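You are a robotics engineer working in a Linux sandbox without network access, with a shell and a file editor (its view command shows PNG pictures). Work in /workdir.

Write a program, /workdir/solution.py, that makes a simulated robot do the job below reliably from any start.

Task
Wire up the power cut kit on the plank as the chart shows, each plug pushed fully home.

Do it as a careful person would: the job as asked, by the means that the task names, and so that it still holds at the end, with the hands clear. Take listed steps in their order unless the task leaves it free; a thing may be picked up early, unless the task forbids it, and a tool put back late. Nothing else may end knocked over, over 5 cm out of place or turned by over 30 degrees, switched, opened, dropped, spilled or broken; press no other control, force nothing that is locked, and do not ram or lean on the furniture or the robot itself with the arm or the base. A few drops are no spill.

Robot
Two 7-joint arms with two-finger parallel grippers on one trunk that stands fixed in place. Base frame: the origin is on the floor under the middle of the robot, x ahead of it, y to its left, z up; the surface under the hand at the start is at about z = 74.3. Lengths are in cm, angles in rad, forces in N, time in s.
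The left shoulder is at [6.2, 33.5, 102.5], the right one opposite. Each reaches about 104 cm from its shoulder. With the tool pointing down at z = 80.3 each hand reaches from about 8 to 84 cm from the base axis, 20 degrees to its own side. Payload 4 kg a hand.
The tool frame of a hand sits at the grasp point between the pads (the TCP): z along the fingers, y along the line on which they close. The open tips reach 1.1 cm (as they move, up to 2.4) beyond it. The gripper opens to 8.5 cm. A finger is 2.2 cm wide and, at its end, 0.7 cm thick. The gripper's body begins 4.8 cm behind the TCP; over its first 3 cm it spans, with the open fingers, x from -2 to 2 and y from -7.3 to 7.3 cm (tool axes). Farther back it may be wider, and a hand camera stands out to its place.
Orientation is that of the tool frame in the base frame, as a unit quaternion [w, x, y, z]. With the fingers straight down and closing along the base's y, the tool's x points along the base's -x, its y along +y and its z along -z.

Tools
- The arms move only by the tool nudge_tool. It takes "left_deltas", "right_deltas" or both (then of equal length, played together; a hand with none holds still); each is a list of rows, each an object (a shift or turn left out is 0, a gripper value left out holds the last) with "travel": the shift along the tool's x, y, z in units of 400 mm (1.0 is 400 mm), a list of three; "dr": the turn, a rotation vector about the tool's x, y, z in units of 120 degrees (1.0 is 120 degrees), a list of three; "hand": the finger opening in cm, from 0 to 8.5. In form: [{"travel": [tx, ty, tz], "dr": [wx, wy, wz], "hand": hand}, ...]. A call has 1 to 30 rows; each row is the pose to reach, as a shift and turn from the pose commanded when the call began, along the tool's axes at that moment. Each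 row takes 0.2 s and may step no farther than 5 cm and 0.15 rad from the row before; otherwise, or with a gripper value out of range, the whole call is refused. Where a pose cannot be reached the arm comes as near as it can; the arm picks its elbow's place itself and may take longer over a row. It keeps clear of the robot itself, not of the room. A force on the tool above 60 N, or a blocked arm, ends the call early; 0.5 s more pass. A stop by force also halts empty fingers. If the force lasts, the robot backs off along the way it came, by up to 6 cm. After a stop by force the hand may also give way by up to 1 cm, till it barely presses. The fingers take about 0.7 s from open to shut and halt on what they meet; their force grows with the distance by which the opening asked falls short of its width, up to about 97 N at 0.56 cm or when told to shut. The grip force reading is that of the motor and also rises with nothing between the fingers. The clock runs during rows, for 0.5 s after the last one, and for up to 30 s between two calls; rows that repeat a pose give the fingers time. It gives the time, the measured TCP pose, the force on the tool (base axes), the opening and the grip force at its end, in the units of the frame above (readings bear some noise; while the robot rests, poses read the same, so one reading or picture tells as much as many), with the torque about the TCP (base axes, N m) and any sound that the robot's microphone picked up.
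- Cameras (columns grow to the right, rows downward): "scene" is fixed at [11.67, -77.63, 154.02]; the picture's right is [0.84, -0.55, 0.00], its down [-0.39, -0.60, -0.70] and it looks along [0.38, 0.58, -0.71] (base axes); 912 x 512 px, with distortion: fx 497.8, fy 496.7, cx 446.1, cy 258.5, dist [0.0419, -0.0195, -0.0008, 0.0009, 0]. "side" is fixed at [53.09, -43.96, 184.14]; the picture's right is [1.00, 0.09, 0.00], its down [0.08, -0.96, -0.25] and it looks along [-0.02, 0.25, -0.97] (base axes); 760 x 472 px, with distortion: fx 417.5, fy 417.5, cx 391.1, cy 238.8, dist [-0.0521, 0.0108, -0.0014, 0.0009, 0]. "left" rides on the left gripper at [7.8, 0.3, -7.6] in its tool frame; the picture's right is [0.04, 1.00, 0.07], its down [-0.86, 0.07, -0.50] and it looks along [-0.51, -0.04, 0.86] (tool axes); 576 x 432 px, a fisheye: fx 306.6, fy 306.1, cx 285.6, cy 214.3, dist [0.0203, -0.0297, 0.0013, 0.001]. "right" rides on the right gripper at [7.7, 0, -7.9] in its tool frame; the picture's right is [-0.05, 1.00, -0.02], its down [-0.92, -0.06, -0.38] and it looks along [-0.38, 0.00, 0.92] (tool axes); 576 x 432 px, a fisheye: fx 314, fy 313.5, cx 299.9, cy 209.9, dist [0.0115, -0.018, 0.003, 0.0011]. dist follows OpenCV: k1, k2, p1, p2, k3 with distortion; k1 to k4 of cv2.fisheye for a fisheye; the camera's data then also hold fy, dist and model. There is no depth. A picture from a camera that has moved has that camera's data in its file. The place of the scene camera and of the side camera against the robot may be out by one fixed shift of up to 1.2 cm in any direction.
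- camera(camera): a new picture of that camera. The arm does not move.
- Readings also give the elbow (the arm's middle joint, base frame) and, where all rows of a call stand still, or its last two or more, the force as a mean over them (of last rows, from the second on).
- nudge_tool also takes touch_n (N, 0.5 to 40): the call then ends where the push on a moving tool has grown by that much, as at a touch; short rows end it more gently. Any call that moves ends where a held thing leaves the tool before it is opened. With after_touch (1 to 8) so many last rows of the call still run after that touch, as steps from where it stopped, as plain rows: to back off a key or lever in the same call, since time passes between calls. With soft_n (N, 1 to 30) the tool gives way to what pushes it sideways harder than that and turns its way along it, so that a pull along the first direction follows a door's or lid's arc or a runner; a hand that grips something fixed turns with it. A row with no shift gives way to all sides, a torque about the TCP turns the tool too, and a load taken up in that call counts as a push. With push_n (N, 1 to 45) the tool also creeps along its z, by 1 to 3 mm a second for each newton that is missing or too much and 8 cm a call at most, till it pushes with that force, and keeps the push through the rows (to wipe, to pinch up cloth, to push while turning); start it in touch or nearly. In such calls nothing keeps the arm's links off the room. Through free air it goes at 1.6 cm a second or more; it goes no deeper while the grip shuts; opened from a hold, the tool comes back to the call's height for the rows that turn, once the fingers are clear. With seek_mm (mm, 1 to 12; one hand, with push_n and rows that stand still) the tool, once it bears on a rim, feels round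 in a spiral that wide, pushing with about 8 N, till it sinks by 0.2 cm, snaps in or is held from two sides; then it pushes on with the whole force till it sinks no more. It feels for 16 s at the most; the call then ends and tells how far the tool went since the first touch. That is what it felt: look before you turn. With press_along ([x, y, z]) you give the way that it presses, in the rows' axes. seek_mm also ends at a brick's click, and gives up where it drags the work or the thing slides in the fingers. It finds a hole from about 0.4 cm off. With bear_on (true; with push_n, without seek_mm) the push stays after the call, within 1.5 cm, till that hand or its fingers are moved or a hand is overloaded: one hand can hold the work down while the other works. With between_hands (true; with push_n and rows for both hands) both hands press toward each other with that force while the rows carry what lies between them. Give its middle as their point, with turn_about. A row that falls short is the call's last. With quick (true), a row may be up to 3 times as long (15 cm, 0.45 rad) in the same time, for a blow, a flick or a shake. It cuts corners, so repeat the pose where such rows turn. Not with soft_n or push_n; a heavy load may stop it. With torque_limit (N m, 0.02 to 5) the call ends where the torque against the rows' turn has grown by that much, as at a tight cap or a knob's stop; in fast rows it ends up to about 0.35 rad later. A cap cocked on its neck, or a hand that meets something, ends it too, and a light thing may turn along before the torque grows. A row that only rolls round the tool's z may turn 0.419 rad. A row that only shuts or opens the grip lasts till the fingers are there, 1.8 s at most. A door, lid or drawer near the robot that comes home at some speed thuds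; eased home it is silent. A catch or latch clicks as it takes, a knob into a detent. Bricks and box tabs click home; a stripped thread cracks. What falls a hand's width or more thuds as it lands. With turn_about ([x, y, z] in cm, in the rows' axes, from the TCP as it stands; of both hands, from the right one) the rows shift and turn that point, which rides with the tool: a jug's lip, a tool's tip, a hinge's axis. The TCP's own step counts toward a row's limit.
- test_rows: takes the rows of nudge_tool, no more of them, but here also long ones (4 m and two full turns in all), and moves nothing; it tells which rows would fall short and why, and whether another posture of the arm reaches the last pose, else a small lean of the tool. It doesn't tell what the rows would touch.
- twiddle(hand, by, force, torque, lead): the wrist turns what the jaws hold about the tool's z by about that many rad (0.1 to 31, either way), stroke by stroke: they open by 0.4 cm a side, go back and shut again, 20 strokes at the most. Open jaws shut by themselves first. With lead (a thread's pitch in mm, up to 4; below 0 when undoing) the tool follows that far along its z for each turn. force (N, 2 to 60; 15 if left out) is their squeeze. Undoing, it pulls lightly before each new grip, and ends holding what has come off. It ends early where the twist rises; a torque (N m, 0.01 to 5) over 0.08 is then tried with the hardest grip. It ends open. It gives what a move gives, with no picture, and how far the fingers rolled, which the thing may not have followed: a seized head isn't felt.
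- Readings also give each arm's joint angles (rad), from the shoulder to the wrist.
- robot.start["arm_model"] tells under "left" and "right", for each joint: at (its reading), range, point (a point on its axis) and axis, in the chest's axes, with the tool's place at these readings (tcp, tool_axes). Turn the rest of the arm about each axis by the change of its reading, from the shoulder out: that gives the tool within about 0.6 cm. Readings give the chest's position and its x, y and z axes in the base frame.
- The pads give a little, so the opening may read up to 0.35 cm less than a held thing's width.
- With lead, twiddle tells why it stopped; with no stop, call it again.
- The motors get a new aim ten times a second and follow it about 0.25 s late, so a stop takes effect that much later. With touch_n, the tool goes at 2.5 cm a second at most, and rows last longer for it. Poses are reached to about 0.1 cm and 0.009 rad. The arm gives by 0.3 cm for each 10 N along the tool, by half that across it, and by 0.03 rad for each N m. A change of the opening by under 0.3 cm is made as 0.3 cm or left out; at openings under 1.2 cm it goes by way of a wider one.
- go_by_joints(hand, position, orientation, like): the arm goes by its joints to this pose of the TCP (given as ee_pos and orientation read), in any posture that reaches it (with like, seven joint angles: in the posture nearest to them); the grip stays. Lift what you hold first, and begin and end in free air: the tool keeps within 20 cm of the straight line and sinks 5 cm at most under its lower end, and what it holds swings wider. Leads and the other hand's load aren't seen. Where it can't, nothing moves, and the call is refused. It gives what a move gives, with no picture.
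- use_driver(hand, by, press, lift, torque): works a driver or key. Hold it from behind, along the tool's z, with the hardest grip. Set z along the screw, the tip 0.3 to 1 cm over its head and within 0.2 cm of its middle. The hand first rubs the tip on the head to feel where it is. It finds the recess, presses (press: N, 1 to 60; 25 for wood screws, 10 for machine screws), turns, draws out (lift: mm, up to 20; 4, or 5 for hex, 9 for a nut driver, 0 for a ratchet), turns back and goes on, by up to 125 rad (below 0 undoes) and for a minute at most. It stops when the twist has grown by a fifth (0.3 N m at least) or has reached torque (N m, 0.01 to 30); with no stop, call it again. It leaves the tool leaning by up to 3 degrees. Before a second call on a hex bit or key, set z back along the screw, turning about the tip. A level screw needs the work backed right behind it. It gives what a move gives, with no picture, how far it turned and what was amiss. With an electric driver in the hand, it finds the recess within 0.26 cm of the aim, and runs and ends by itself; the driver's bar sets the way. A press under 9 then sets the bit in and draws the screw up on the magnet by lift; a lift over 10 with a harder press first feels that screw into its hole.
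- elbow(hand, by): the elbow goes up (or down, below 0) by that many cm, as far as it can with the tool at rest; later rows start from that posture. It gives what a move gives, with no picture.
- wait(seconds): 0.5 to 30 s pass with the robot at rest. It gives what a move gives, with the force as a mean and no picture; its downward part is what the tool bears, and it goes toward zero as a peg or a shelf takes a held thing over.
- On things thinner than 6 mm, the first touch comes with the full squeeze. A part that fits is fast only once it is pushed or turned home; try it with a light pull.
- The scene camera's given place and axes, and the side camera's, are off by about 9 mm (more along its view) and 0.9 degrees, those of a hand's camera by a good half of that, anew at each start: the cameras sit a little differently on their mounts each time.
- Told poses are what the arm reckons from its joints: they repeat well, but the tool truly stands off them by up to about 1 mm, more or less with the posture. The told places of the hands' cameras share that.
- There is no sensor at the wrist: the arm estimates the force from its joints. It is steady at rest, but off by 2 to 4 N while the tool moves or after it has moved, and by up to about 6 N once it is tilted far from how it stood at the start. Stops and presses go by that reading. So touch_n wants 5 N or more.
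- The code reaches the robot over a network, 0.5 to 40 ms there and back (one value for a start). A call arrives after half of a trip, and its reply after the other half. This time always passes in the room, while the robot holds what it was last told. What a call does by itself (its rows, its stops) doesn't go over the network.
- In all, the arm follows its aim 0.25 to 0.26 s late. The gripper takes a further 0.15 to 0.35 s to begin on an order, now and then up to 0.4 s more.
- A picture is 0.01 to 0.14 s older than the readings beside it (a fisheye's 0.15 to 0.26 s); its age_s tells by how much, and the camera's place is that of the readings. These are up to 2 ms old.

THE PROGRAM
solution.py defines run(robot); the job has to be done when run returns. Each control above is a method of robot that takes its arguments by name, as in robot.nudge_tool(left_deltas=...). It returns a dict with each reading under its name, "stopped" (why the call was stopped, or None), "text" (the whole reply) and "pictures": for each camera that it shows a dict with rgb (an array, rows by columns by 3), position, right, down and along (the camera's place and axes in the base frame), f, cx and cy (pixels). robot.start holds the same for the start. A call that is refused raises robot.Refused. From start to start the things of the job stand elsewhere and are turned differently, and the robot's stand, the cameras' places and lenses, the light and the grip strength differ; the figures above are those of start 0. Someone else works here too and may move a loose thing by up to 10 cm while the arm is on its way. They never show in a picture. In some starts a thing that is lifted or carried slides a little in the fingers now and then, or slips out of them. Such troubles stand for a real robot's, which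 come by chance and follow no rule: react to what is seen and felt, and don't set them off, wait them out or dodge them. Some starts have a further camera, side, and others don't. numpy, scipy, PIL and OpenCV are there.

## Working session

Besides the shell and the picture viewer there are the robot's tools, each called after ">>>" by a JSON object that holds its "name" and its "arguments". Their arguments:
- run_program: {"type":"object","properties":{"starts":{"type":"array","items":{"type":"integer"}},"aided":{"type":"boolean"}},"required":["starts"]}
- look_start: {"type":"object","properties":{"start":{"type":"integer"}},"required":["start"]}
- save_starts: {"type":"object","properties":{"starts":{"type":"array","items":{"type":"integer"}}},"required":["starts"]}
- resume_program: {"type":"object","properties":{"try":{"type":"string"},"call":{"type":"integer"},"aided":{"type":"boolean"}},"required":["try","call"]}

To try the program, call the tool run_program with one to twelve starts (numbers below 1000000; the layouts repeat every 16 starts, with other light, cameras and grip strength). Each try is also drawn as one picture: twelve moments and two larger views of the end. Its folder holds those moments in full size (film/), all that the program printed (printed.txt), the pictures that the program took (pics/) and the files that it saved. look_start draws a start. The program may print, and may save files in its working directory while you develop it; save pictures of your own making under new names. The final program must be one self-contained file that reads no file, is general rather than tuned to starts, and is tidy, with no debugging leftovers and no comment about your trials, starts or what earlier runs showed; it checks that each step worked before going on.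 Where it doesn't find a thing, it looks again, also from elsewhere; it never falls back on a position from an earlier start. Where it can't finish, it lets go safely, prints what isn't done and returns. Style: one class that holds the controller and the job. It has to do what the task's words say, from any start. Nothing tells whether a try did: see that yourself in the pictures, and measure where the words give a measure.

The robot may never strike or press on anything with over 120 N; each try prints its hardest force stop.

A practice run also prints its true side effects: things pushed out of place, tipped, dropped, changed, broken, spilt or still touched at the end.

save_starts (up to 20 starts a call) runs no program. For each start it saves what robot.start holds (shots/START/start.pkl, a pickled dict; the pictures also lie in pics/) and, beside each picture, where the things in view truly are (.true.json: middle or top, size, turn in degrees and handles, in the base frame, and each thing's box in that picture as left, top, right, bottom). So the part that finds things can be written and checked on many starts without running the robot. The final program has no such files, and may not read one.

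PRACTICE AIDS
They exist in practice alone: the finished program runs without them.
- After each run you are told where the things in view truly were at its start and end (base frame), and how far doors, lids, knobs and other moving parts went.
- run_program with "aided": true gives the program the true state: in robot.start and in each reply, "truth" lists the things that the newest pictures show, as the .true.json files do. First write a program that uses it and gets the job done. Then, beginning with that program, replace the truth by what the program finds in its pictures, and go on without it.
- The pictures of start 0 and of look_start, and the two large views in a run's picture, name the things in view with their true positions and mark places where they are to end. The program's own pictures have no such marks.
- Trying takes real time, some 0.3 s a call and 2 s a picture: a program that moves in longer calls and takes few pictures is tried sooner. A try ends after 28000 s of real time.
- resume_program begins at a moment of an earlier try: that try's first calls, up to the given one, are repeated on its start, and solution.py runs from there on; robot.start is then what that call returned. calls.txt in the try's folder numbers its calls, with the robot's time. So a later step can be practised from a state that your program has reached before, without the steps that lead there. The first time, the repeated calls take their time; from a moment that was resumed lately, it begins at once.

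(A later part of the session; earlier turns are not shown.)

>>> {"name": "run_program", "arguments": {"starts": [57,59,60,62,63,54,51,58]}}

```text
start 57: the program ran to its end; ended at 1533 s after 803 calls; force stops 0; side effects: none; picture: runs/032_start57/film.png
truly, at the start (base frame, cm): red lead middle [58.3, 12.3, 73.7]; red plug middle [50.7, 2.2, 74.0], turned 161.0 degrees; red plug middle [56.3, 0.4, 74.0], turned 148.0 degrees; black lead middle [46.2, 24.1, 73.8]; black plug middle [49.6, 17.4, 74.0], turned -164.0 degrees; black plug middle [46.9, 13.1, 73.9], turned -158.0 degrees; yellow lead middle [56.8, -15.1, 73.7]; yellow plug middle [53.0, -5.8, 73.9], turned 10.0 degrees; yellow plug middle [57.3, -5.1, 73.9], turned 10.0 degrees; green lead middle [56.6, -33.3, 73.9]; green plug middle [51.0, -44.6, 74.0], turned 152.0 degrees; green plug middle [58.0, -42.6, 74.0], turned 126.0 degrees; blue lead middle [54.1, -32.7, 73.7]; blue plug middle [57.5, -20.2, 74.1], turned -25.0 degrees; blue plug middle [61.5, -22.1, 74.0], turned -25.0 degrees
truly, at the end (base frame, cm): red lead middle [62.6, 19.5, 75.6]; red plug middle [69.8, 4.0, 78.0], turned -98.0 degrees; red plug middle [73.5, 32.5, 78.0], turned -96.0 degrees; black lead middle [64.5, 10.0, 77.8]; black plug middle [69.2, -0.4, 78.0], turned 82.0 degrees; black plug middle [71.7, 19.1, 78.0], turned -96.0 degrees; yellow lead middle [59.3, -13.3, 75.8]; yellow plug middle [68.6, -4.6, 78.0], turned -97.0 degrees; yellow plug middle [66.1, -23.9, 78.0], turned -98.0 degrees; green lead middle [57.6, -21.2, 75.7]; green plug middle [64.7, -34.4, 78.0], turned -97.0 degrees; green plug middle [68.1, -8.9, 78.0], turned -97.0 degrees; blue lead middle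 [57.7, -27.7, 75.3]; blue plug middle [67.5, -13.2, 78.0], turned -97.0 degrees; blue plug middle [63.4, -44.3, 78.0], turned -98.0 degrees
 solar:0. PANEL:0. radio:0. RADIO:(edge) RADIO:(edge) RADIO:01[blk]20. bluel:0. LAMP2:(crowd) LAMP2:01. phone:0. PHONE:0. LAMP1:0. green:01. 1679

start 59: the program ran to its end; ended at 1816 s after 980 calls; force stops 0; side effects: none; picture: runs/032_start59/film.png
truly, at the start (base frame, cm): red lead middle [56.7, 30.7, 75.2]; red plug middle [59.4, 17.5, 75.5], turned -174.0 degrees; red plug middle [61.2, 21.5, 75.5], turned -180.0 degrees; black lead middle [47.2, 23.7, 75.2]; black plug middle [41.1, 14.0, 75.4], turned 180.0 degrees; black plug middle [55.3, 14.6, 75.4], turned -157.0 degrees; yellow lead middle [47.3, -3.9, 75.2]; yellow plug middle [54.0, 4.3, 75.4], turned -52.0 degrees; yellow plug middle [54.2, 1.8, 75.4], turned -31.0 degrees; green lead middle [48.1, -34.7, 75.5]; green plug middle [37.8, -37.9, 75.7], turned 142.0 degrees; green plug middle [42.7, -45.5, 75.5], turned 126.0 degrees; blue lead middle [52.1, -25.5, 75.3]; blue plug middle [58.2, -13.4, 75.5], turned -23.0 degrees; blue plug middle [56.0, -14.7, 75.5], turned -29.0 degrees
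truly, at the end (base frame, cm): red lead middle [59.2, 21.9, 77.2]; red plug middle [66.6, 6.5, 79.5], turned -98.0 degrees; red plug middle [70.1, 35.0, 79.5], turned -96.0 degrees; black lead middle [58.9, 13.0, 77.7]; black plug middle [66.0, 2.2, 79.5], turned -98.0 degrees; black plug middle [68.4, 21.6, 79.5], turned -97.0 degrees; yellow lead middle [57.5, -13.1, 77.8]; yellow plug middle [65.5, -2.3, 79.5], turned -93.0 degrees; yellow plug middle [63.1, -21.5, 79.5], turned -99.0 degrees; green lead middle [59.9, -18.9, 77.7]; green plug middle [61.7, -31.9, 79.5], turned -99.0 degrees; green plug middle [65.0, -6.6, 79.5], turned -94.0 degrees; blue lead middle [58.1, -22.9, 77.2]; blue plug middle [60.5, -41.8, 79.5], turned 82.0 degrees; blue plug middle [64.5, -10.8, 79.6], turned -97.0 degrees
 bluel:(crowd) solar:01. PANEL:01. LAMP2:(crowd) LAMP2:(crowd) green:01. LAMP1:01. phone:(spread) phone:01. PHONE:01. RADIO:01. radio:(crowd) radio:01. LAMP2:(crowd) LAMP2:(crowd) bluel:(crowd) bluel:01. LAMP2:01[blk]2[blk]. 2227

start 60: the program ran to its end; ended at 1300 s after 721 calls; force stops 0; side effects: none; picture: runs/032_start60/film.png
truly, at the start (base frame, cm): red lead middle [56.6, 18.9, 74.3]; red plug middle [59.3, 5.3, 74.6], turned -150.0 degrees; red plug middle [64.5, 11.6, 74.6], turned -140.0 degrees; black lead middle [50.3, 24.0, 74.4]; black plug middle [51.1, 11.9, 74.5], turned -166.0 degrees; black plug middle [58.5, 19.5, 74.5], turned -165.0 degrees; yellow lead middle [57.1, -16.5, 74.4]; yellow plug middle [54.6, -6.7, 74.5], turned 1.0 degrees; yellow plug middle [59.0, -6.6, 74.5], turned 1.0 degrees; green lead middle [49.9, -24.0, 74.3]; green plug middle [40.5, -30.7, 74.6], turned 137.0 degrees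; green plug middle [43.7, -33.8, 74.6], turned 137.0 degrees; blue lead middle [61.5, -27.9, 74.4]; blue plug middle [57.9, -15.5, 74.6], turned 9.0 degrees; blue plug middle [63.9, -15.8, 74.6], turned 43.0 degrees
truly, at the end (base frame, cm): red lead middle [61.9, 20.5, 76.3]; red plug middle [69.1, 4.7, 78.6], turned -97.0 degrees; red plug middle [72.5, 33.4, 78.6], turned -96.0 degrees; black lead middle [61.5, 10.8, 76.7]; black plug middle [68.6, 0.4, 78.6], turned -97.0 degrees; black plug middle [70.8, 19.9, 78.6], turned -97.0 degrees; yellow lead middle [58.9, -12.7, 76.4]; yellow plug middle [68.1, -3.9, 78.6], turned -96.0 degrees; yellow plug middle [65.9, -23.2, 78.6], turned -97.0 degrees; green lead middle [62.0, -19.7, 77.9]; green plug middle [64.6, -33.6, 78.6], turned -97.0 degrees; green plug middle [67.6, -8.1, 78.6], turned -97.0 degrees; blue lead middle [56.2, -26.1, 76.2]; blue plug middle [67.1, -12.4, 78.6], turned -96.0 degrees; blue plug middle [63.4, -43.6, 78.6], turned -97.0 degrees
 bluel:(kit) LAMP2:0. bluel:0. phone:0. PHONE:0. green:0. LAMP1:0. solar:0. PANEL:01. RADIO:0. radio:(kit) radio:0. 1549

start 62: the program ran to its end; ended at 1870 s after 1000 calls; force stops 0; side effects: none; picture: runs/032_start62/film.png
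truly, at the start (base frame, cm): red lead middle [55.9, 35.4, 75.0]; red plug middle [54.5, 22.5, 75.3], turned -168.0 degrees; red plug middle [64.3, 25.2, 75.3], turned -162.0 degrees; black lead middle [59.7, 21.7, 75.0]; black plug middle [57.3, 11.7, 75.2], turned 179.0 degrees; black plug middle [61.7, 11.7, 75.2], turned 179.0 degrees; yellow lead middle [39.3, -1.9, 75.1]; yellow plug middle [45.5, 2.3, 75.2], turned -18.0 degrees; yellow plug middle [43.3, 7.6, 75.2], turned -14.0 degrees; green lead middle [55.5, -19.1, 75.1]; green plug middle [47.2, -27.5, 75.3], turned 134.0 degrees; green plug middle [47.1, -25.5, 75.3], turned 146.0 degrees; blue lead middle [63.8, -18.9, 75.0]; blue plug middle [62.3, -7.7, 75.3], turned 19.0 degrees; blue plug middle [64.6, -5.1, 75.3], turned 12.0 degrees
truly, at the end (base frame, cm): red lead middle [56.9, 30.6, 76.7]; red plug middle [66.5, 16.6, 79.5], turned -89.0 degrees; red plug middle [65.6, 44.9, 79.4], turned -88.0 degrees; black lead middle [60.9, 22.2, 79.2]; black plug middle [66.6, 12.0, 79.5], turned -89.0 degrees; black plug middle [66.0, 31.5, 79.5], turned -88.0 degrees; yellow lead middle [63.8, -5.5, 79.2]; yellow plug middle [67.4, -12.0, 79.5], turned -89.0 degrees; yellow plug middle [66.8, 7.4, 79.5], turned -87.0 degrees; green lead middle [61.3, -9.5, 78.2]; green plug middle [67.7, -22.5, 79.5], turned -89.0 degrees; green plug middle [66.9, 2.9, 79.4], turned -88.0 degrees; blue lead middle [61.0, -14.4, 77.7]; blue plug middle [67.1, -1.6, 79.4], turned -88.0 degrees; blue plug middle [68.0, -32.5, 79.5], turned -90.0 degrees
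 solar:(kit) bluel:(kit) LAMP2:(kit) PANEL:01. solar:012. radio:(kit) RADIO:01. radio:nofit,(-)[thud] radio:(edge)take0.8/0.0, radio:(reach) radio:01. LAMP2:01. bluel:01. PHONE:01. phone:(kit) phone:01. green:(spread) green:01. LAMP1:01. 2020

start 63: the program ran to its end; ended at 2949 s after 1636 calls; force stops 1, the hardest at 60 N; side effects: none; picture: runs/032_start63/film.png
truly, at the start (base frame, cm): red lead middle [54.8, 33.0, 74.0]; red plug middle [50.9, 19.7, 74.3], turned 164.0 degrees; red plug middle [58.6, 22.5, 74.3], turned 164.0 degrees; black lead middle [58.6, 24.2, 73.9]; black plug middle [58.5, 14.0, 74.1], turned -168.0 degrees; black plug middle [62.8, 14.9, 74.1], turned -168.0 degrees; yellow lead middle [53.5, 1.3, 73.9]; yellow plug middle [45.0, 4.1, 74.1], turned 54.0 degrees; yellow plug middle [44.4, 7.1, 74.1], turned 66.0 degrees; green lead middle [41.8, -23.9, 73.9]; green plug middle [45.1, -36.5, 74.3], turned -155.0 degrees; green plug middle [50.9, -29.9, 74.3], turned -162.0 degrees; blue lead middle [59.4, -13.1, 74.2]; blue plug middle [63.2, 1.2, 74.3], turned 18.0 degrees; blue plug middle [62.5, -7.3, 74.3], turned 29.0 degrees
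truly, at the end (base frame, cm): red lead middle [59.4, 33.0, 75.8]; red plug middle [67.8, 18.3, 78.3], turned -93.0 degrees; red plug middle [69.3, 46.7, 78.4], turned -92.0 degrees; black lead middle [63.3, 25.3, 76.5]; black plug middle [67.5, 13.8, 78.4], turned -95.0 degrees; black plug middle [68.6, 33.3, 78.4], turned 88.0 degrees; yellow lead middle [62.5, -1.4, 76.9]; yellow plug middle [67.3, 9.2, 78.4], turned 87.0 degrees; yellow plug middle [66.3, -10.2, 78.4], turned -94.0 degrees; green lead middle [57.0, -8.4, 78.2]; green plug middle [65.7, -20.6, 78.4], turned -94.0 degrees; green plug middle [67.0, 4.7, 78.4], turned -90.0 degrees; blue lead middle [57.9, -14.3, 76.7]; blue plug middle [66.8, 0.2, 78.3], turned -130.0 degrees; blue plug middle [65.2, -30.7, 78.3], turned -179.0 degrees
 solar:012. PANEL:001. radio:(kit)take0.6/0.2,[STOP in row 1 (left hand): the held thing left the tool; the commanded pose i]carryX(the held thing), RADIO:0101. radio:nofit,(-)take-0.1/0.1, radio:nofit,(-)carryX( the force on ), radio:(kit) radio:nofit,(-) radio:nofit,(-) radio:01. LAMP2:(kit)take0.4/0.2,[STOP in row 1 (left hand): the held thing left the tool; the commanded pose i]carryX(the held thing), bluel:(kit)take-0.0/0.0, bluel:(kit)take-0.1/0.0, bluel:(kit)take0.0/0.0, bluel:(kit)take-0.1/0.0, again bluel:noplan, LAMP2:(spread) LAMP2:(kit)take0.3/0.5,[STOP in row 1 (left hand): the force on the tool passed its limit at 60 N (th]carryX(the force on t), again bluel:(-) phone:(spread) PHONE:(reach) phone:01. PHONE:(kit) PHONE:01. LAMP1:01. green:01. LAMP2:(spread) LAMP2:(spread) LAMP2:00001. again bluel:(-)carryX( the force on ), again bluel:(-) again bluel:(kit) bluel:01. 3325

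start 54: the program ran to its end; ended at 2210 s after 1223 calls; force stops 0; side effects: none; picture: runs/032_start54/film.png
truly, at the start (base frame, cm): red lead middle [52.4, 38.5, 75.1]; red plug middle [54.7, 25.4, 75.4], turned -154.0 degrees; red plug middle [55.1, 29.7, 75.4], turned -127.0 degrees; black lead middle [46.8, 37.3, 75.2]; black plug middle [44.7, 27.9, 75.2], turned -171.0 degrees; black plug middle [48.9, 27.0, 75.2], turned 176.0 degrees; yellow lead middle [48.2, 12.3, 75.0]; yellow plug middle [53.9, 19.9, 75.2], turned -9.0 degrees; yellow plug middle [58.2, 14.6, 75.2], turned -72.0 degrees; green lead middle [54.7, -21.1, 75.1]; green plug middle [57.7, -32.6, 75.4], turned -169.0 degrees; green plug middle [56.0, -31.9, 75.4], turned -176.0 degrees; blue lead middle [63.8, -15.0, 75.0]; blue plug middle [53.9, -5.6, 75.4], turned 28.0 degrees; blue plug middle [64.8, -2.0, 75.4], turned 60.0 degrees
truly, at the end (base frame, cm): red lead middle [59.1, 32.0, 76.9]; red plug middle [68.1, 17.7, 79.5], turned -90.0 degrees; red plug middle [67.6, 46.0, 79.5], turned -172.0 degrees; black lead middle [61.6, 23.1, 78.1]; black plug middle [68.1, 13.2, 79.5], turned -91.0 degrees; black plug middle [67.8, 32.6, 79.5], turned 91.0 degrees; yellow lead middle [60.1, -1.5, 77.3]; yellow plug middle [68.2, 8.4, 79.5], turned -85.0 degrees; yellow plug middle [68.6, -10.9, 79.5], turned -89.0 degrees; green lead middle [63.9, -8.1, 78.4]; green plug middle [68.8, -21.4, 79.5], turned -90.0 degrees; green plug middle [68.3, 4.0, 79.4], turned -89.0 degrees; blue lead middle [63.1, -15.8, 77.6]; blue plug middle [68.4, -0.6, 79.5], turned -88.0 degrees; blue plug middle [68.9, -31.4, 79.4], turned -89.0 degrees
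 bluel:(kit) phone:0. PHONE:0. solar:0. PANEL:0. RADIO:0. radio:nofit,(-) radio:(edge) radio:aside1.01, radio:aside1.01, radio:(edge) radio:nofit,(-) radio:nofit,(-)take0.9/0.0, radio:nofit,(-)take0.1/0.1, radio:nofit,(-)take0.0/0.0, radio:nofit,(-)take0.1/0.1, radio:0. green:(spread) green:0. LAMP1:0. again bluel:(reach)carryX( the force on ), LAMP2:(reach) LAMP2:0. bluel:(reach) bluel:(reach) bluel:01. 2454

start 51: the program ran to its end; ended at 1496 s after 824 calls; force stops 0; side effects: none; picture: runs/032_start51/film.png
truly, at the start (base frame, cm): red lead middle [62.3, 30.0, 75.0]; red plug middle [58.8, 18.8, 75.4], turned 166.0 degrees; red plug middle [69.7, 18.1, 75.4], turned -154.0 degrees; black lead middle [56.0, 10.2, 75.0]; black plug middle [56.1, -0.8, 75.3], turned -155.0 degrees; black plug middle [64.2, 3.6, 75.3], turned -162.0 degrees; yellow lead middle [48.9, -13.7, 75.2]; yellow plug middle [40.8, -9.1, 75.3], turned 32.0 degrees; yellow plug middle [44.8, -3.1, 75.3], turned 31.0 degrees; green lead middle [49.7, -23.1, 75.2]; green plug middle [50.1, -29.9, 75.4], turned 164.0 degrees; green plug middle [42.9, -35.0, 75.4], turned 168.0 degrees; blue lead middle [63.1, -19.9, 75.0]; blue plug middle [61.8, -6.4, 75.4], turned -5.0 degrees; blue plug middle [63.1, -8.0, 75.4], turned 2.0 degrees
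truly, at the end (base frame, cm): red lead middle [63.0, 17.5, 77.4]; red plug middle [69.5, 3.7, 79.4], turned -98.0 degrees; red plug middle [73.3, 32.1, 79.4], turned -98.0 degrees; black lead middle [63.0, 12.0, 77.5]; black plug middle [68.9, -0.7, 79.4], turned -99.0 degrees; black plug middle [71.4, 18.8, 79.4], turned -98.0 degrees; yellow lead middle [58.9, -13.6, 77.1]; yellow plug middle [68.3, -5.1, 79.4], turned -97.0 degrees; yellow plug middle [65.8, -24.4, 79.4], turned -98.0 degrees; green lead middle [57.4, -20.9, 76.9]; green plug middle [64.3, -34.8, 79.4], turned -98.0 degrees; green plug middle [67.8, -9.5, 79.4], turned -96.0 degrees; blue lead middle [56.6, -29.6, 76.7]; blue plug middle [67.2, -13.9, 79.4], turned -97.0 degrees; blue plug middle [63.0, -44.7, 79.4], turned -98.0 degrees
 bluel:(kit) bluel:(spread)take0.5/0.0, bluel:(spread)take0.2/0.0, bluel:0. LAMP2:0. LAMP1:0. green:01. phone:01. PHONE:0. solar:(kit) radio:0. RADIO:0. solar:take0.5/1.2,aside1.20,carryX(the force on t), PANEL:0. solar:0. 1717

start 58: the program ran to its end; ended at 1348 s after 771 calls; force stops 0; side effects: none; picture: runs/032_start58/film.png
truly, at the start (base frame, cm): red lead middle [57.4, 42.8, 74.5]; red plug middle [51.6, 34.8, 74.9], turned -142.0 degrees; red plug middle [59.7, 29.0, 74.8], turned -177.0 degrees; black lead middle [51.6, 24.0, 74.7]; black plug middle [53.9, 14.8, 74.7], turned -148.0 degrees; black plug middle [57.9, 15.9, 74.7], turned -171.0 degrees; yellow lead middle [46.8, 14.6, 74.5]; yellow plug middle [43.2, 23.5, 74.7], turned 3.0 degrees; yellow plug middle [48.9, 25.2, 74.7], turned 1.0 degrees; green lead middle [45.2, -19.4, 74.5]; green plug middle [55.1, -24.9, 74.8], turned -109.0 degrees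; green plug middle [55.7, -22.9, 74.8], turned -101.0 degrees; blue lead middle [52.1, -12.0, 74.5]; blue plug middle [50.9, 1.6, 74.8], turned 25.0 degrees; blue plug middle [55.8, -2.8, 74.8], turned -9.0 degrees
truly, at the end (base frame, cm): red lead middle [54.1, 39.3, 76.7]; red plug middle [64.5, 25.5, 78.7], turned -84.0 degrees; red plug middle [61.3, 54.3, 78.7], turned -83.0 degrees; black lead middle [55.7, 29.8, 77.0]; black plug middle [65.0, 21.2, 78.8], turned -84.0 degrees; black plug middle [62.7, 40.7, 78.7], turned -83.0 degrees; yellow lead middle [58.3, 6.4, 76.6]; yellow plug middle [65.4, 17.0, 78.7], turned -84.0 degrees; yellow plug middle [67.5, -2.3, 78.7], turned -85.0 degrees; green lead middle [58.4, -1.1, 76.6]; green plug middle [68.6, -12.8, 78.8], turned -84.0 degrees; green plug middle [65.9, 12.7, 78.7], turned -83.0 degrees; blue lead middle [59.1, -8.8, 76.1]; blue plug middle [66.3, 8.5, 78.7], turned -84.0 degrees; blue plug middle [69.7, -22.7, 78.7], turned -85.0 degrees
 solar:(kit) radio:0. RADIO:01. solar:(spread) solar:01. PANEL:01. bluel:01. LAMP2:0. phone:0. PHONE:0. green:(spread) LAMP1:01. green:01. 1519
```

```bash
cd /workdir && ls src && cat src/[0-9]*.py src/final.py > solution.py && wc solution.py && awk 'length>120' solution.py | wc -l && cat src/final.py && cat src/devrun.py && python3 -m pyflakes solution.py; python3 -c "import solution"
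```

```text
00_head.py
10_geom.py
20_arms.py
30_cam.py
40_kit.py
45_sock.py
50_leads.py
60_plan.py
70_work.py
collect.py
collect1.py
collect2.py
devrun.py
exp_head.py
exp_rad.py
exp_rock.py
exp_tip.py
exp_twin.py
final.py
 1264  8407 69972 solution.py
0


def run(robot):
    KitWirer(robot).run()

import pickle, time
np.set_printoptions(precision=2,suppress=True,linewidth=200)
SABOTAGE=False
class Dev(KitWirer):
    def __init__(k,robot):
        k.LOG=open('log.txt','w'); k.D={'start':{a:b for a,b in robot.start.items()},'ev':[]}; k.S=[]; k.T=[]; k.name=None; k.nok=0
        super().__init__(robot)
    def log(k,*a): print(*a,file=k.LOG,flush=True)
    def kp(k,p): return np.r_[k.to_kit(p[:3]),(p[3]-k.kit_heading)/DEG,p[4:]/DEG] if k.kit_origin is not None else p
    def call(k,c,**kw):
        r=super().call(c,**kw); h=kw.get('hand') or ('left' if 'left_deltas' in kw else 'right'); st=r.get('stopped') or ''; hd=r.get('heard') or ''
        if c=='camera': k.T=[t for t in r.get('truth',[]) if t['name'].endswith('plug')]
        if c not in('wait','camera') or hd:
            k.log('  ',c[:5],h[0],k.kp(k.measured(h)),k.force(h),k.opening(h),k.now['clock'],kw.get('push_n',''),st[:90],hd,'SHORT' if 'out of reach' in r.get('text','') else '','J',np.round(k.now[h+'_joint angles'],1))
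            if 'out of reach' in r.get('text','') and kw.get('push_n'): k.S.append('[short]')
            if st and 'as was asked' not in st and not kw.get('seek_mm'): k.S.append('' if 'no way' in st else '[blk]' if 'blocked' in st and kw.get('push_n') else '[STOP %s]'%st[8:80])
        if hd and hd!='snap': k.S.append('[%s]'%hd)
        return r
    def look(k,c):
        v=super().look(c); v['truth']=k.T; v['jpg']=cv2.imencode('.webp',v['rgb'],[cv2.IMWRITE_WEBP_QUALITY,98])[1]; k.V=getattr(k,'V',[])[-1:]+[v]; return v
    def ev(k,kind,views,*a): k.D['ev'].append((kind,[{x:y for x,y in v.items() if x not in('rgb','leads')} for v in views],*a))
    def survey(k,*a):
        super().survey(*a); k.ev('survey',k.views,dict(k.plugged))
        if a[0]!=12: k.S.append(' again')
    def work_on(k,m,e,n):
        k.name=n; k.log('=====',len([1 for x in k.D['ev'] if x[0]=='survey'])-1,n,round(m,2),k.kp(e)); k.S.append(' '+n.replace(' ','')[:5]+':'); super().work_on(m,e,n)
    def measure_plug(k,V,lead,g):
        p=super().measure_plug(V,lead,g); t=k.near(g,lead); k.ev('close',V,lead,g,p)
        k.log('FIT',len(V),None if p is None else k.kp(p),'true',None if t is None else k.kp(t))
        if p is None: k.S.append('nofit,')
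        return p
    def plan_shift(k,V,p,n,w):
        r=super().plan_shift(V,p,n,w); k.ev('shift',V,n,p,w,r); k.log('SHIFT',r and (r[0],k.kp(r[1]),r[2],k.kp(r[3]))); k.S.append('(%s)'%k.why(V,p,n,w) if r else 'noplan,'); return r
    def why(k,V,p,n,whole):
        w=k.width(LEAD_OF[n],p); g=k.plug_grasp('left',p,w)
        return '-' if not whole else 'edge' if p[5]>1 else 'tilt' if abs(p[4])>60*DEG else 'kit' if k.clearance(g,w+1)<.3 else 'crowd' if k.crowding(V,g,w+.5,w)>=CROWDED else 'reach' if not k.plan_plugging(V,p,n) else 'tried'
    def take(k,h,g):
        r=super().take(h,g); k.log('TAKE',round(r,2),k.opening(h))
        if r>.2 or k.opening(h)<.1 and k.S[-1]!='(spread)': k.S.append('take%.1f/%.1f,'%(r,k.opening(h)))
        return r
    def spread(k,h,p):
        k.S.append('(spread)'); k.log('SPREAD',k.kp(p)); k.ev('shift',[],None,p,0,(h,p,0,p+np.r_[2*k.turn(p[3])[:,0],0,0,0])); super().spread(h,p)
    def put_aside(k,h,n):
        k.S.append('aside%.2f,'%k.opening(h)); super().put_aside(h,n)
    def carry(k,h,g):
        r=super().carry(h,g)
        if not r: k.S.append('carryX(%s),'%(k.now['stopped'] or '')[30:44])
        return r
    def rock(k,h,n,tip,push,a):
        super().rock(h,n,tip,push,a); k.log('ROCK',push,k.tip_place(h,n,tip)); k.S.append('.' if a==2 else '%d'%(push//9-2+(push>40)))
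    def insert(k,h,n,tip):
        if 'truth' in k.robot.start:
            v=k.look(h); t=k.near(k.aim[h],LEAD_OF[n]); k.ev('held',[v],n,tip)
            if t is not None: k.log('HELD',n,'tip err',(t[:3]+TIP_LENGTH*k.turn(k.kit_heading,t[4])[:,0]-k.socket[n])@k.turn(k.kit_heading)-k.tip_place(h,n,tip),k.kp(t)[3:5])
        k.nok+=1
        if SABOTAGE and k.nok==1:
            k.S.append('<over edge>'); p=k.at_height(k.aim[h],9); p[4]=0; p=k.shifted(p,[-8,0,0]); q=k.shifted(p,[-40-k.to_kit(p[:3])[0],0,0]); k.move(h,p,q,k.at_height(q,4),step=2.5,touch_n=12); k.grip(h,5); k.move(h,k.at_height(q,16)); k.grip(h,0); return False
        if SABOTAGE and k.nok==6:
            k.S.append('<drop>'); k.grip(h,4); k.settle(h); k.grip(h,0); return False
        r=super().insert(h,n,tip); k.S.append('' if r else 'FAIL,')
        if SABOTAGE and r and k.nok in(3,4,8):
            k.S.append('<half>'); d=k.tip_place(h,n,tip)[0]
            for i in range(20):
                k.move(h,k.shifted(k.aim[h],[-.12,0,-.025]))
                if k.tip_place(h,n,tip)[0]<d-.45: break
            k.aim[h]=k.measured(h); k.relax(h,np.zeros(3))
        return r
    def near(k,p,lead):
        T=[t for t in k.T if t['name'].startswith(lead)]
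        if not T: return None
        t=min(T,key=lambda t:np.linalg.norm(np.array(t['centre'])-p[:3])); return np.r_[t['centre'],(t['yaw']+90)*DEG,(t['tilt']-90)*DEG,0]
    def press_again(k,n,g):
        k.S.append('AGAIN%.2f,'%g); super().press_again(n,g)
    def seat_gap(k,n):
        g=super().seat_gap(n); t=k.near(k.socket[n],LEAD_OF[n]); k.ev('seat',k.V,n,g)
        if g is None and n in k.plugged: k.S.append('GONE,')
        k.log('SEAT',n,g and round(g,2),None if t is None else (t[:3]-k.socket[n])@k.turn(k.kit_heading)); return g
    def wire_up(k):
        if SABOTAGE:
            for n in SOCKETS: k.seat_gap(n)
        super().wire_up()
ROUNDS=45
def run(robot):
    t0=time.time(); k=Dev(robot)
    try: k.run()
    finally:
        k.D['state']={a:getattr(k,a,None) for a in ('kit_heading','table','kit_origin','mount_error','socket','sightings')}
        pickle.dump(k.D,open('data.pkl','wb')); print(''.join(k.S),round(time.time()-t0))
python3.13: No module named pyflakes
```

```bash
cd /workdir && cat src/00_head.py src/10_geom.py src/20_arms.py src/30_cam.py
```

```text
"""Wires up the power cut kit: five leads, each from the battery unit to its device.

Lengths are in cm, angles in rad, forces in N.

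Kit frame: its origin lies on the table under the battery unit's middle socket, x points into
the sockets, y runs to the left along the plank, z is up.
Hand pose: [x, y, z, heading, lean, roll] in the base frame. At zero angles the fingers point
down with the camera on the +x side; lean swings the fingers toward the heading, roll turns
the hand about the heading.
Plug pose: [x, y, z, heading, pitch, roll] of the middle of the plug's body, tip toward the heading.
"""
from itertools import product

import cv2
import numpy as np
from scipy.optimize import least_squares
from scipy.spatial.transform import Rotation

HANDS = ("left", "right")
UP = np.array([0.0, 0.0, 1.0])
DEG = np.pi / 180

# The chart: each lead's two sockets, the left one first.
CHART = {"red": ("solar panel", "PANEL"), "black": ("radio", "RADIO"),
         "yellow": ("PHONES", "phone dock"), "green": ("LAMP 1", "green lamp"),
         "blue": ("LAMP 2", "blue lamp")}
LEAD_OF = {name: lead for lead, names in CHART.items() for name in names}

# The leads: hue, its spread and the colour's strength; half the length, width and height of a plug's body.
LEAD_TINTS = {"red": (0, 25, 0.45), "yellow": (52, 22, 0.6), "green": (135, 45, 0.25), "blue": (222, 35, 0.45)}
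FLAT_LEADS = ("black", "yellow")
FLAT_BODY, ROUND_BODY = (1.2, 0.83, 0.49), (1.25, 0.6, 0.6)
TIP_LENGTH, SEATED = 2.22, 1.27  # from the middle of the body to the tip, and to the socket's mouth when home
CABLE = 0.4
LEAD_REACH = 29.0  # from a socket, with slack to spare

# The kit's build: each socket's place along the plank, and boxes (front, right, back, left, top) round its parts.
SOCKETS = {"solar panel": 37.5, "radio": 24.0, "PANEL": 9.0, "RADIO": 4.5, "PHONES": 0.0,
           "LAMP 1": -4.5, "LAMP 2": -9.0, "phone dock": -19.6, "green lamp": -30.2, "blue lamp": -40.3}
SOCKET_HEIGHT = 4.75
KIT_BOXES = np.array([(-1.3, -48, 12, 46, 1.7), (0, 33.5, 7, 41.5, 7.5), (1.5, 30, 13, 45, 12), (4, 30, 13, 45, 16),
                      (8, 30, 13, 45, 20), (0, 16, 6, 26.5, 11.8), (3, 15, 5, 18.5, 24), (0, -12.2, 11, 12.2, 11.4),
                      (4, -8, 8, 8, 14), (0, -23.5, 9, -15.5, 10.7), (0, -33.8, 7, -27, 9), (1.2, -33, 6, -27.6, 16),
                      (0, -44.3, 7, -37.4, 9), (1.2, -43.5, 6, -38, 16), (21, -65, 40, 65, 60)])
TABLE_GUESS = 74.3
PLANK_FRONT, TABLE_FRONT, TABLE_SIDE = -1.8, -30.0, 62.5

# The hand: balls (x, y, z, radius in the tool frame) round its body, wrist and camera.
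HAND_BALLS = np.array([(0, -4.1, -6.3, 2.3), (0, 4.1, -6.3, 2.3), (0, 0, -6.5, 3), (0, 0, -10.5, 4.4),
                       (0, 0, -15, 4.7), (0, 0, -20, 4.7), (0, 0, -25, 5), (0, 0, -31, 6),
                       (7.8, 0, -7.7, 2.5), (5, 0, -10, 2.5), (5, -2.5, -18, 3), (5, 2.5, -18, 3)])
FINGER_WIDTH, FINGER_THICKNESS, FINGER_REACH = 2.2, 0.7, 2.4
WIDE_OPEN, EMPTY = 8.5, 0.02
WRIST_LENGTH = 31.0
WRIST_REACH = (27.0, 72.0)
SPREAD = 6.0  # the opening that parts the strands of a folded lead
SIGHT_LINE = 12 * DEG  # off the fingers' direction, where the camera sees past them

# The grasp for plugging in: the hand's lean, and the TCP's place from the middle of the plug's body.
LEAN = 30 * DEG
GRASP_OFFSET = np.array([-1.3, 0, 2.1])
NOSE_UP = 3 * DEG  # makes up for the wrist's give under the push
HOVER, CARRY_HEIGHT, STANDOFF = 4.0, 9.0, 1.3
PUSHES = ((18, 3), (27, 4.5), (36, 5), (44, 6))  # each with the degrees of rocking
ENTERED = 0.3  # the depth from which a tip is surely in its socket
SEAT_GAP = 0.5  # the most that a plug seems to stand out when it is home

CELL = 0.15  # of the top views
OUTLINE = 60  # points on a plug's outline
PLUG_MATCH = 0.9  # the least match of a plug on a top view
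CROWDED = 0.5  # the least colour that counts as something in the fingers' way
ROUNDS = 60


class KitWirer:
    """The controller of both arms and the job."""

    def __init__(self, robot):
        self.robot = robot
        self.now = robot.start
        self.sounds = ""
        self.plugged = {}  # for each socket with a plug in it, the gap at which it was last seen
        self.setbacks = {lead: [] for lead in CHART}  # where each lead was handled without getting plugged in
        self.taken_at = None
        self.kit_origin, self.kit_heading, self.table = None, None, TABLE_GUESS
        self.kit_views, self.socket, self.sightings = [], {}, {}
        self.views, self.maps = [], {}
        self.shoulder, self.aim, self.mount, self.mount_error = {}, {}, {}, {}
        for hand in HANDS:
            model = robot.start["arm_model"][hand]
            self.shoulder[hand] = np.add(model["point"][1], robot.start["chest position"])
            wrist_roll = model["at"][6] * model["axis"][6][2]
            self.aim[hand] = self.measured(hand, near=wrist_roll)
            place, axes = self.aim[hand][:3], self.tool_axes(self.aim[hand])
            picture = robot.start["pictures"][hand]
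            self.mount[hand] = axes.T @ (picture["position"] - place)
            self.mount_error[hand] = np.zeros(6)

    # ------------------------------------------------------------------ geometry

    @staticmethod
    def wrap(angle, near=0.0):
        return (angle - near + np.pi) % (2 * np.pi) - np.pi + near

    @staticmethod
    def grid(*axes):
        return np.stack(np.meshgrid(*axes, indexing="ij"), -1).reshape(-1, len(axes)).astype(float)

    @staticmethod
    def turn(heading, pitch=0.0, roll=0.0):
        """Axes (as columns: ahead, left, up) of something with these angles."""
        (a, b, c), (sa, sb, sc) = np.cos([heading, pitch, roll]), np.sin([heading, pitch, roll])
        return (np.array([[a, -sa, 0], [sa, a, 0], [0, 0, 1]]) @ np.array([[1, 0, 0], [0, c, -sc], [0, sc, c]])
                @ np.array([[b, 0, -sb], [0, 1, 0], [sb, 0, b]]))

    def tool_axes(self, pose):
        return self.turn(*pose[3:]) * [1, -1, -1]

    def plug_axes(self, pose):
        return self.turn(*pose[3:5]) @ self.turn(0, 0, pose[5])

    def to_base(self, points):
        return self.kit_origin + np.asarray(points, float) @ self.turn(self.kit_heading).T

    def to_kit(self, points):
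        return (np.asarray(points, float) - self.kit_origin) @ self.turn(self.kit_heading)

    def shifted(self, pose, way):
        """The pose, shifted along the kit's axes."""
        return pose + np.r_[self.turn(self.kit_heading) @ way, 0, 0, 0]

    def at_height(self, pose, height):
        return np.r_[pose[:2], self.table + height, pose[3:]]

    @staticmethod
    def apart(first, second):
        """The level distance between places or poses."""
        return np.linalg.norm(first[..., :2] - second[..., :2], axis=-1)

    @staticmethod
    def between(poses, step):
        """Small steps through the poses, after the first one."""
        steps = []
        for start, end in zip(poses, poses[1:]):
            way = end - start
            swing = np.hypot(abs(way[3]) + 0.6 * abs(way[4]), np.hypot(way[4], way[5]))
            count = int(np.ceil(max(np.linalg.norm(way[:3]) / step, swing / 0.14, 1)))
            steps += [start + way * (k + 1) / count for k in range(count)]
        return steps

    def clearance(self, pose, opening):
        """How far the hand stays from the kit and the plugs in it."""
        if self.kit_origin is None:
            return np.inf
        fingers = [(0, side * (opening / 2 + out), z, radius)
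                   for side in (-1, 1) for out, z, radius in ((0, 1.5, 1.1), (0.5, -1, 1.5), (1.4, -3.5, 2))]
        balls = np.r_[HAND_BALLS, fingers]
        plugs = [(-4.5, SOCKETS[name] - 0.7, 0, SOCKETS[name] + 0.7, 5.3) for name in self.plugged]
        boxes = np.array([*KIT_BOXES, *plugs])
        places = self.to_kit(pose[:3] + balls[:, :3] @ self.tool_axes(pose).T)[:, None]
        nearest = np.clip(places, np.pad(boxes[:, :2], ((0, 0), (0, 1))), boxes[:, 2:])
        return (np.linalg.norm(places - nearest, axis=2) - balls[:, 3:]).min()

    def free_way(self, poses, opening):
        return all(self.clearance(pose, opening) > 0.2 for pose in self.between(poses, 2))

    def fingertips(self, pose, opening, width=0.0):
        """Points that the ends of the fingers sweep as they shut from the opening to the width."""
        aside = np.linspace(width / 2, opening / 2 + FINGER_THICKNESS, 8)
        points = self.grid(np.linspace(-0.5, 0.5, 11) * FINGER_WIDTH, np.r_[-aside, aside], [FINGER_REACH])
        return pose[:3] + points @ self.tool_axes(pose).T

    def off_table(self, pose, opening, gap=0.09):
        """The pose, raised as far as the fingertips need to keep the gap to the table."""
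        lowest = self.fingertips(pose, opening)[:, 2].min()
        return self.shifted(pose, UP * max(self.table + gap - lowest, 0))

    # ---------------------------------------------------------------------- arms

    def call(self, control, **arguments):
        """Uses a control of the robot and notes its readings. A refused call counts as one that was stopped."""
        try:
            reply = getattr(self.robot, control)(**arguments)
        except self.robot.Refused as refusal:
            reply = {"stopped": f"refused: {refusal}"}
        self.now = {**self.now, **reply}
        self.sounds += str(reply.get("heard") or "")
        return reply

    def heard(self, sound):
        """Whether the microphone has picked up the sound since the last time of asking."""
        found, self.sounds = sound in self.sounds, self.sounds.replace(sound, "")
        return found

    def measured(self, hand, near=None):
        w, x, y, z = self.now[hand + "_orientation"]
        axes = Rotation.from_quat([x, y, z, w]).as_matrix() * [1, -1, -1]
        heading = self.wrap(np.arctan2(-axes[0, 1], axes[1, 1]), self.aim[hand][3] if near is None else near)
        return np.r_[self.now[hand + "_ee_pos"], heading, np.arctan2(axes[2, 0], axes[2, 2]), np.arcsin(axes[2, 1])]

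    def force(self, hand):
        return np.array(self.now[hand + "_force"], float)

    def opening(self, hand):
        return self.now[hand + "_opening"]

    def bearing(self, hand, place):
        way = place[:2] - self.shoulder[hand][:2]
        return np.arctan2(way[1], way[0])

    def rows(self, hand, poses):
        """The poses as rows of nudge_tool."""
        start, axes = self.aim[hand][:3], self.tool_axes(self.aim[hand])
        return [{"travel": (axes.T @ (pose[:3] - start) / 40).tolist(),
                 "dr": (Rotation.from_matrix(axes.T @ self.tool_axes(pose)).as_rotvec() / (120 * DEG)).tolist()}
                for pose in poses]

    def move(self, hand, *targets, step=4.0, opening=None, **options):
        """Goes through the poses on straight lines. Tells whether it got there without a stop."""
        poses = self.between([self.aim[hand], *targets], step)
        for first in range(0, len(poses), 30):
            part = poses[first:first + 30]
            rows = self.rows(hand, part)
            if opening is not None:
                rows = [dict(row, hand=float(opening)) for row in rows]
            stopped = self.call("nudge_tool", **{hand + "_deltas": rows}, **options)["stopped"]
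            self.aim[hand] = part[-1]
            miss = self.measured(hand) - part[-1]
            give = 0.6 + 0.07 * np.linalg.norm(self.force(hand))
            if stopped or np.linalg.norm(miss[:3]) > give or np.linalg.norm(miss[3:]) > 0.08:
                self.aim[hand] = self.measured(hand, near=part[len(part) // 2][3])
                return False
        return True

    def settle(self, hand):
        """Lets the free hand come to rest, and keeps its aim in step with where it is."""
        self.call("wait", seconds=0.7)
        miss = self.measured(hand) - self.aim[hand]
        self.aim[hand] = self.aim[hand] + miss * np.where(np.abs(miss) > [0.12] * 3 + [0.01] * 3, 0.9, 0.3)

    def grip(self, hand, opening):
        self.call("nudge_tool", **{hand + "_deltas": [{"hand": float(opening)}]})
        return self.opening(hand)

    def chain(self, hand, joints):
        """The tool's place and axes at these joint angles, and how each joint moves it."""
        model = self.robot.start["arm_model"][hand]
        axes, shift, points, ways = np.eye(3), np.array(self.now["chest position"], float), [], []
        for point, axis, angle in zip(np.array(model["point"]), np.array(model["axis"]), joints - model["at"]):
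            points.append(axes @ point + shift)
            ways.append(axes @ axis)
            turn = cv2.Rodrigues(axis * angle)[0]
            shift, axes = shift + axes @ (point - turn @ point), axes @ turn
        place = axes @ model["tcp"] + shift
        rates = np.hstack([np.cross(ways, place - points) / 30, ways]).T
        return place, axes @ np.transpose(model["tool_axes"]), rates

    def posture(self, hand, pose):
        """Joint angles with the elbow up that reach the pose with room to spare, or None."""
        model, axes = self.robot.start["arm_model"][hand], self.tool_axes(pose)
        wrist = pose[:3] - WRIST_LENGTH * axes[:, 2]
        if not WRIST_REACH[0] < np.linalg.norm(wrist - self.shoulder[hand]) < WRIST_REACH[1]:
            return None
        bearing = self.bearing(hand, wrist)
        joints = np.array([model["axis"][0][2] * bearing, 0.7, 0, 1.5, 0, 0.9,
                           model["axis"][6][2] * (pose[3] - bearing)])
        for count in range(24):
            place, turned, rates = self.chain(hand, joints)
            miss = np.r_[(pose[:3] - place) / 30, cv2.Rodrigues(axes @ turned.T)[0].ravel()]
            pull = -joints * [0, 0, 0.5, 0, 0.15, 0, 0] * (count < 18)
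            change = pull + rates.T @ np.linalg.solve(rates @ rates.T + 1e-3 * np.eye(6), miss - rates @ pull)
            joints = joints + change / max(1.0, np.abs(change).max() / 0.4)
        low, high = np.transpose(model["range"])
        spare = min((joints - low).min(), (high - joints).min())
        return joints if np.linalg.norm(miss) < 0.01 and spare > 0.08 else None

    def unwound(self, hand, pose):
        """The pose with its heading in the turn that the wrist can make."""
        pose = np.array(pose, float)
        pose[3] = self.wrap(pose[3], self.bearing(hand, pose[:3] - WRIST_LENGTH * self.tool_axes(pose)[:, 2]))
        return pose

    def straighten(self, hand, pose):
        """Takes the empty hand to the pose by its joints, into the posture with the elbow up."""
        joints = self.posture(hand, pose)
        if joints is None:
            return False
        x, y, z, w = Rotation.from_matrix(self.tool_axes(pose)).as_quat()
        self.call("go_by_joints", hand=hand, position=pose[:3].tolist(), orientation=[w, x, y, z], like=joints.tolist())
        self.aim[hand] = self.unwound(hand, self.measured(hand)) if self.now["stopped"] else pose.copy()
        return not self.now["stopped"]

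    def contorted(self, hand):
        joints = self.posture(hand, self.aim[hand])
        return joints is None or np.abs(joints - self.now[hand + "_joint angles"]).max() > 1.0

    def reachable(self, hand, pose, opening):
        return self.clearance(pose, opening) > 0.3 and self.posture(hand, pose) is not None

    def nearest_hands(self, place):
        return sorted(HANDS, key=lambda hand: self.apart(self.shoulder[hand], place))

    def rest_pose(self, hand):
        x, y = self.shoulder[hand][:2]
        return np.array([x + 30, y + 14 * np.sign(y), self.table + 34, 0, 0, 0])

    def park(self, hand):
        """Takes the empty hand out of the way, and unwinds its arm there if need be."""
        pose = self.rest_pose(hand)
        if np.abs(self.aim[hand] - pose).max() > 2 or abs(self.aim[hand][3]) > 0.1:
            self.move(hand, *self.over_the_top(hand, pose), step=4.8)
            self.unwind(hand)

    def unwind(self, hand):
        """Brings a contorted arm to rest with its elbow up. A flipped wrist turns back best while it is straight."""
        pose = self.rest_pose(hand)
        if self.contorted(hand) and not self.straighten(hand, pose):
            stretched = np.r_[self.shoulder[hand][:2] + [52, 0], self.table + 42, 0, 60 * DEG, 0]
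            self.move(hand, stretched)
            self.straighten(hand, stretched)
            self.move(hand, pose)

    def over_the_top(self, hand, pose):
        """A way for the empty hand to the pose, above the leads and clear of the kit."""
        for height in (11, 16, 22, 28):
            way = [self.at_height(end, max(height, end[2] - self.table)) for end in (self.aim[hand], pose)]
            if self.free_way(way, WIDE_OPEN):
                break
        return way + [pose]

    def travel(self, hand, pose, opening):
        """Takes the empty hand to the pose, with the other hand out of its way."""
        self.park(HANDS[hand == "left"])
        for last_try in (False, True):
            rise, *way = self.over_the_top(hand, pose)
            if rise[2] > self.aim[hand][2] + 1:
                self.move(hand, rise)
            if self.move(hand, *way, step=4.8, opening=opening) and (last_try or not self.contorted(hand)):
                return True
            self.park(hand)
        return False

    def looking_at(self, hand, place, target, heading):
        """The hand pose that shows the target to its camera at the place; all in the kit frame."""
        way = np.subtract(target, place) @ self.turn(heading)
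        lean = np.arcsin(way[0] / np.linalg.norm(way)) + SIGHT_LINE
        pose = np.r_[self.to_base(place), self.kit_heading + heading, lean, np.arctan2(way[1], -way[2])]
        pose[:3] -= self.tool_axes(pose) @ self.mount[hand]
        return self.unwound(hand, pose)

    def look_from(self, hand, place, target, *headings):
        """A list with the picture taken from there at the first heading that serves; empty if none does."""
        for heading in headings:
            pose = self.looking_at(hand, place, target, heading)
            if self.reachable(hand, pose, WIDE_OPEN) and self.travel(hand, pose, WIDE_OPEN):
                return [self.look(hand)]
        return []


    # ------------------------------------------------------------------- cameras

    def view_of(self, camera, picture):
        view = dict(picture, camera=camera, told_place=np.array(picture["position"], float))
        view["told_axes"] = Rotation.from_matrix(
            np.column_stack([picture[key] for key in ("right", "down", "along")])).as_matrix()
        if camera in HANDS:
            view.update(hand_pose=self.measured(camera), opening=self.opening(camera))
        return self.corrected(view, self.mount_error.get(camera, np.zeros(6)))

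    @staticmethod
    def corrected(view, error):
        """The view with its camera shifted and turned by the error of its mount."""
        return dict(view, place=view["told_place"] + view["told_axes"] @ error[:3],
                    axes=view["told_axes"] @ cv2.Rodrigues(np.array(error[3:]))[0])

    def look(self, camera):
        if camera in HANDS:
            self.settle(camera)
        return self.view_of(camera, self.call("camera", camera=camera)["pictures"][camera])

    @staticmethod
    def project(view, points):
        x, y, z = np.moveaxis((np.asarray(points, float) - view["place"]) @ view["axes"], -1, 0)
        k = np.r_[view.get("dist", ()), np.zeros(5)]
        radius = np.hypot(x, y) + 1e-9
        angle = np.arctan2(radius, z)
        if view.get("model") == "fisheye":
            s = angle * angle
            gain = angle * (1 + s * (k[0] + s * (k[1] + s * (k[2] + s * k[3])))) / radius
            u, v = x * gain, y * gain
        else:
            x, y = x / np.maximum(z, 1e-3), y / np.maximum(z, 1e-3)
            s = x * x + y * y
            gain = 1 + s * (k[0] + s * (k[1] + s * k[4]))
            u = x * gain + 2 * k[2] * x * y + k[3] * (s + 2 * x * x)
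            v = y * gain + 2 * k[3] * x * y + k[2] * (s + 2 * y * y)
        pixels = np.stack([u * view["f"] + view["cx"], v * view.get("fy", view["f"]) + view["cy"]], -1)
        return np.where(angle[..., None] < 1.2, pixels, -1000.0)

    def sample(self, view, image, points, outside=0.0):
        """The image's values where the view sees the points (rows x columns x 3)."""
        pixels = self.project(view, points).astype(np.float32)
        return cv2.remap(image, pixels, None, cv2.INTER_LINEAR, borderValue=(outside,) * 4)
```

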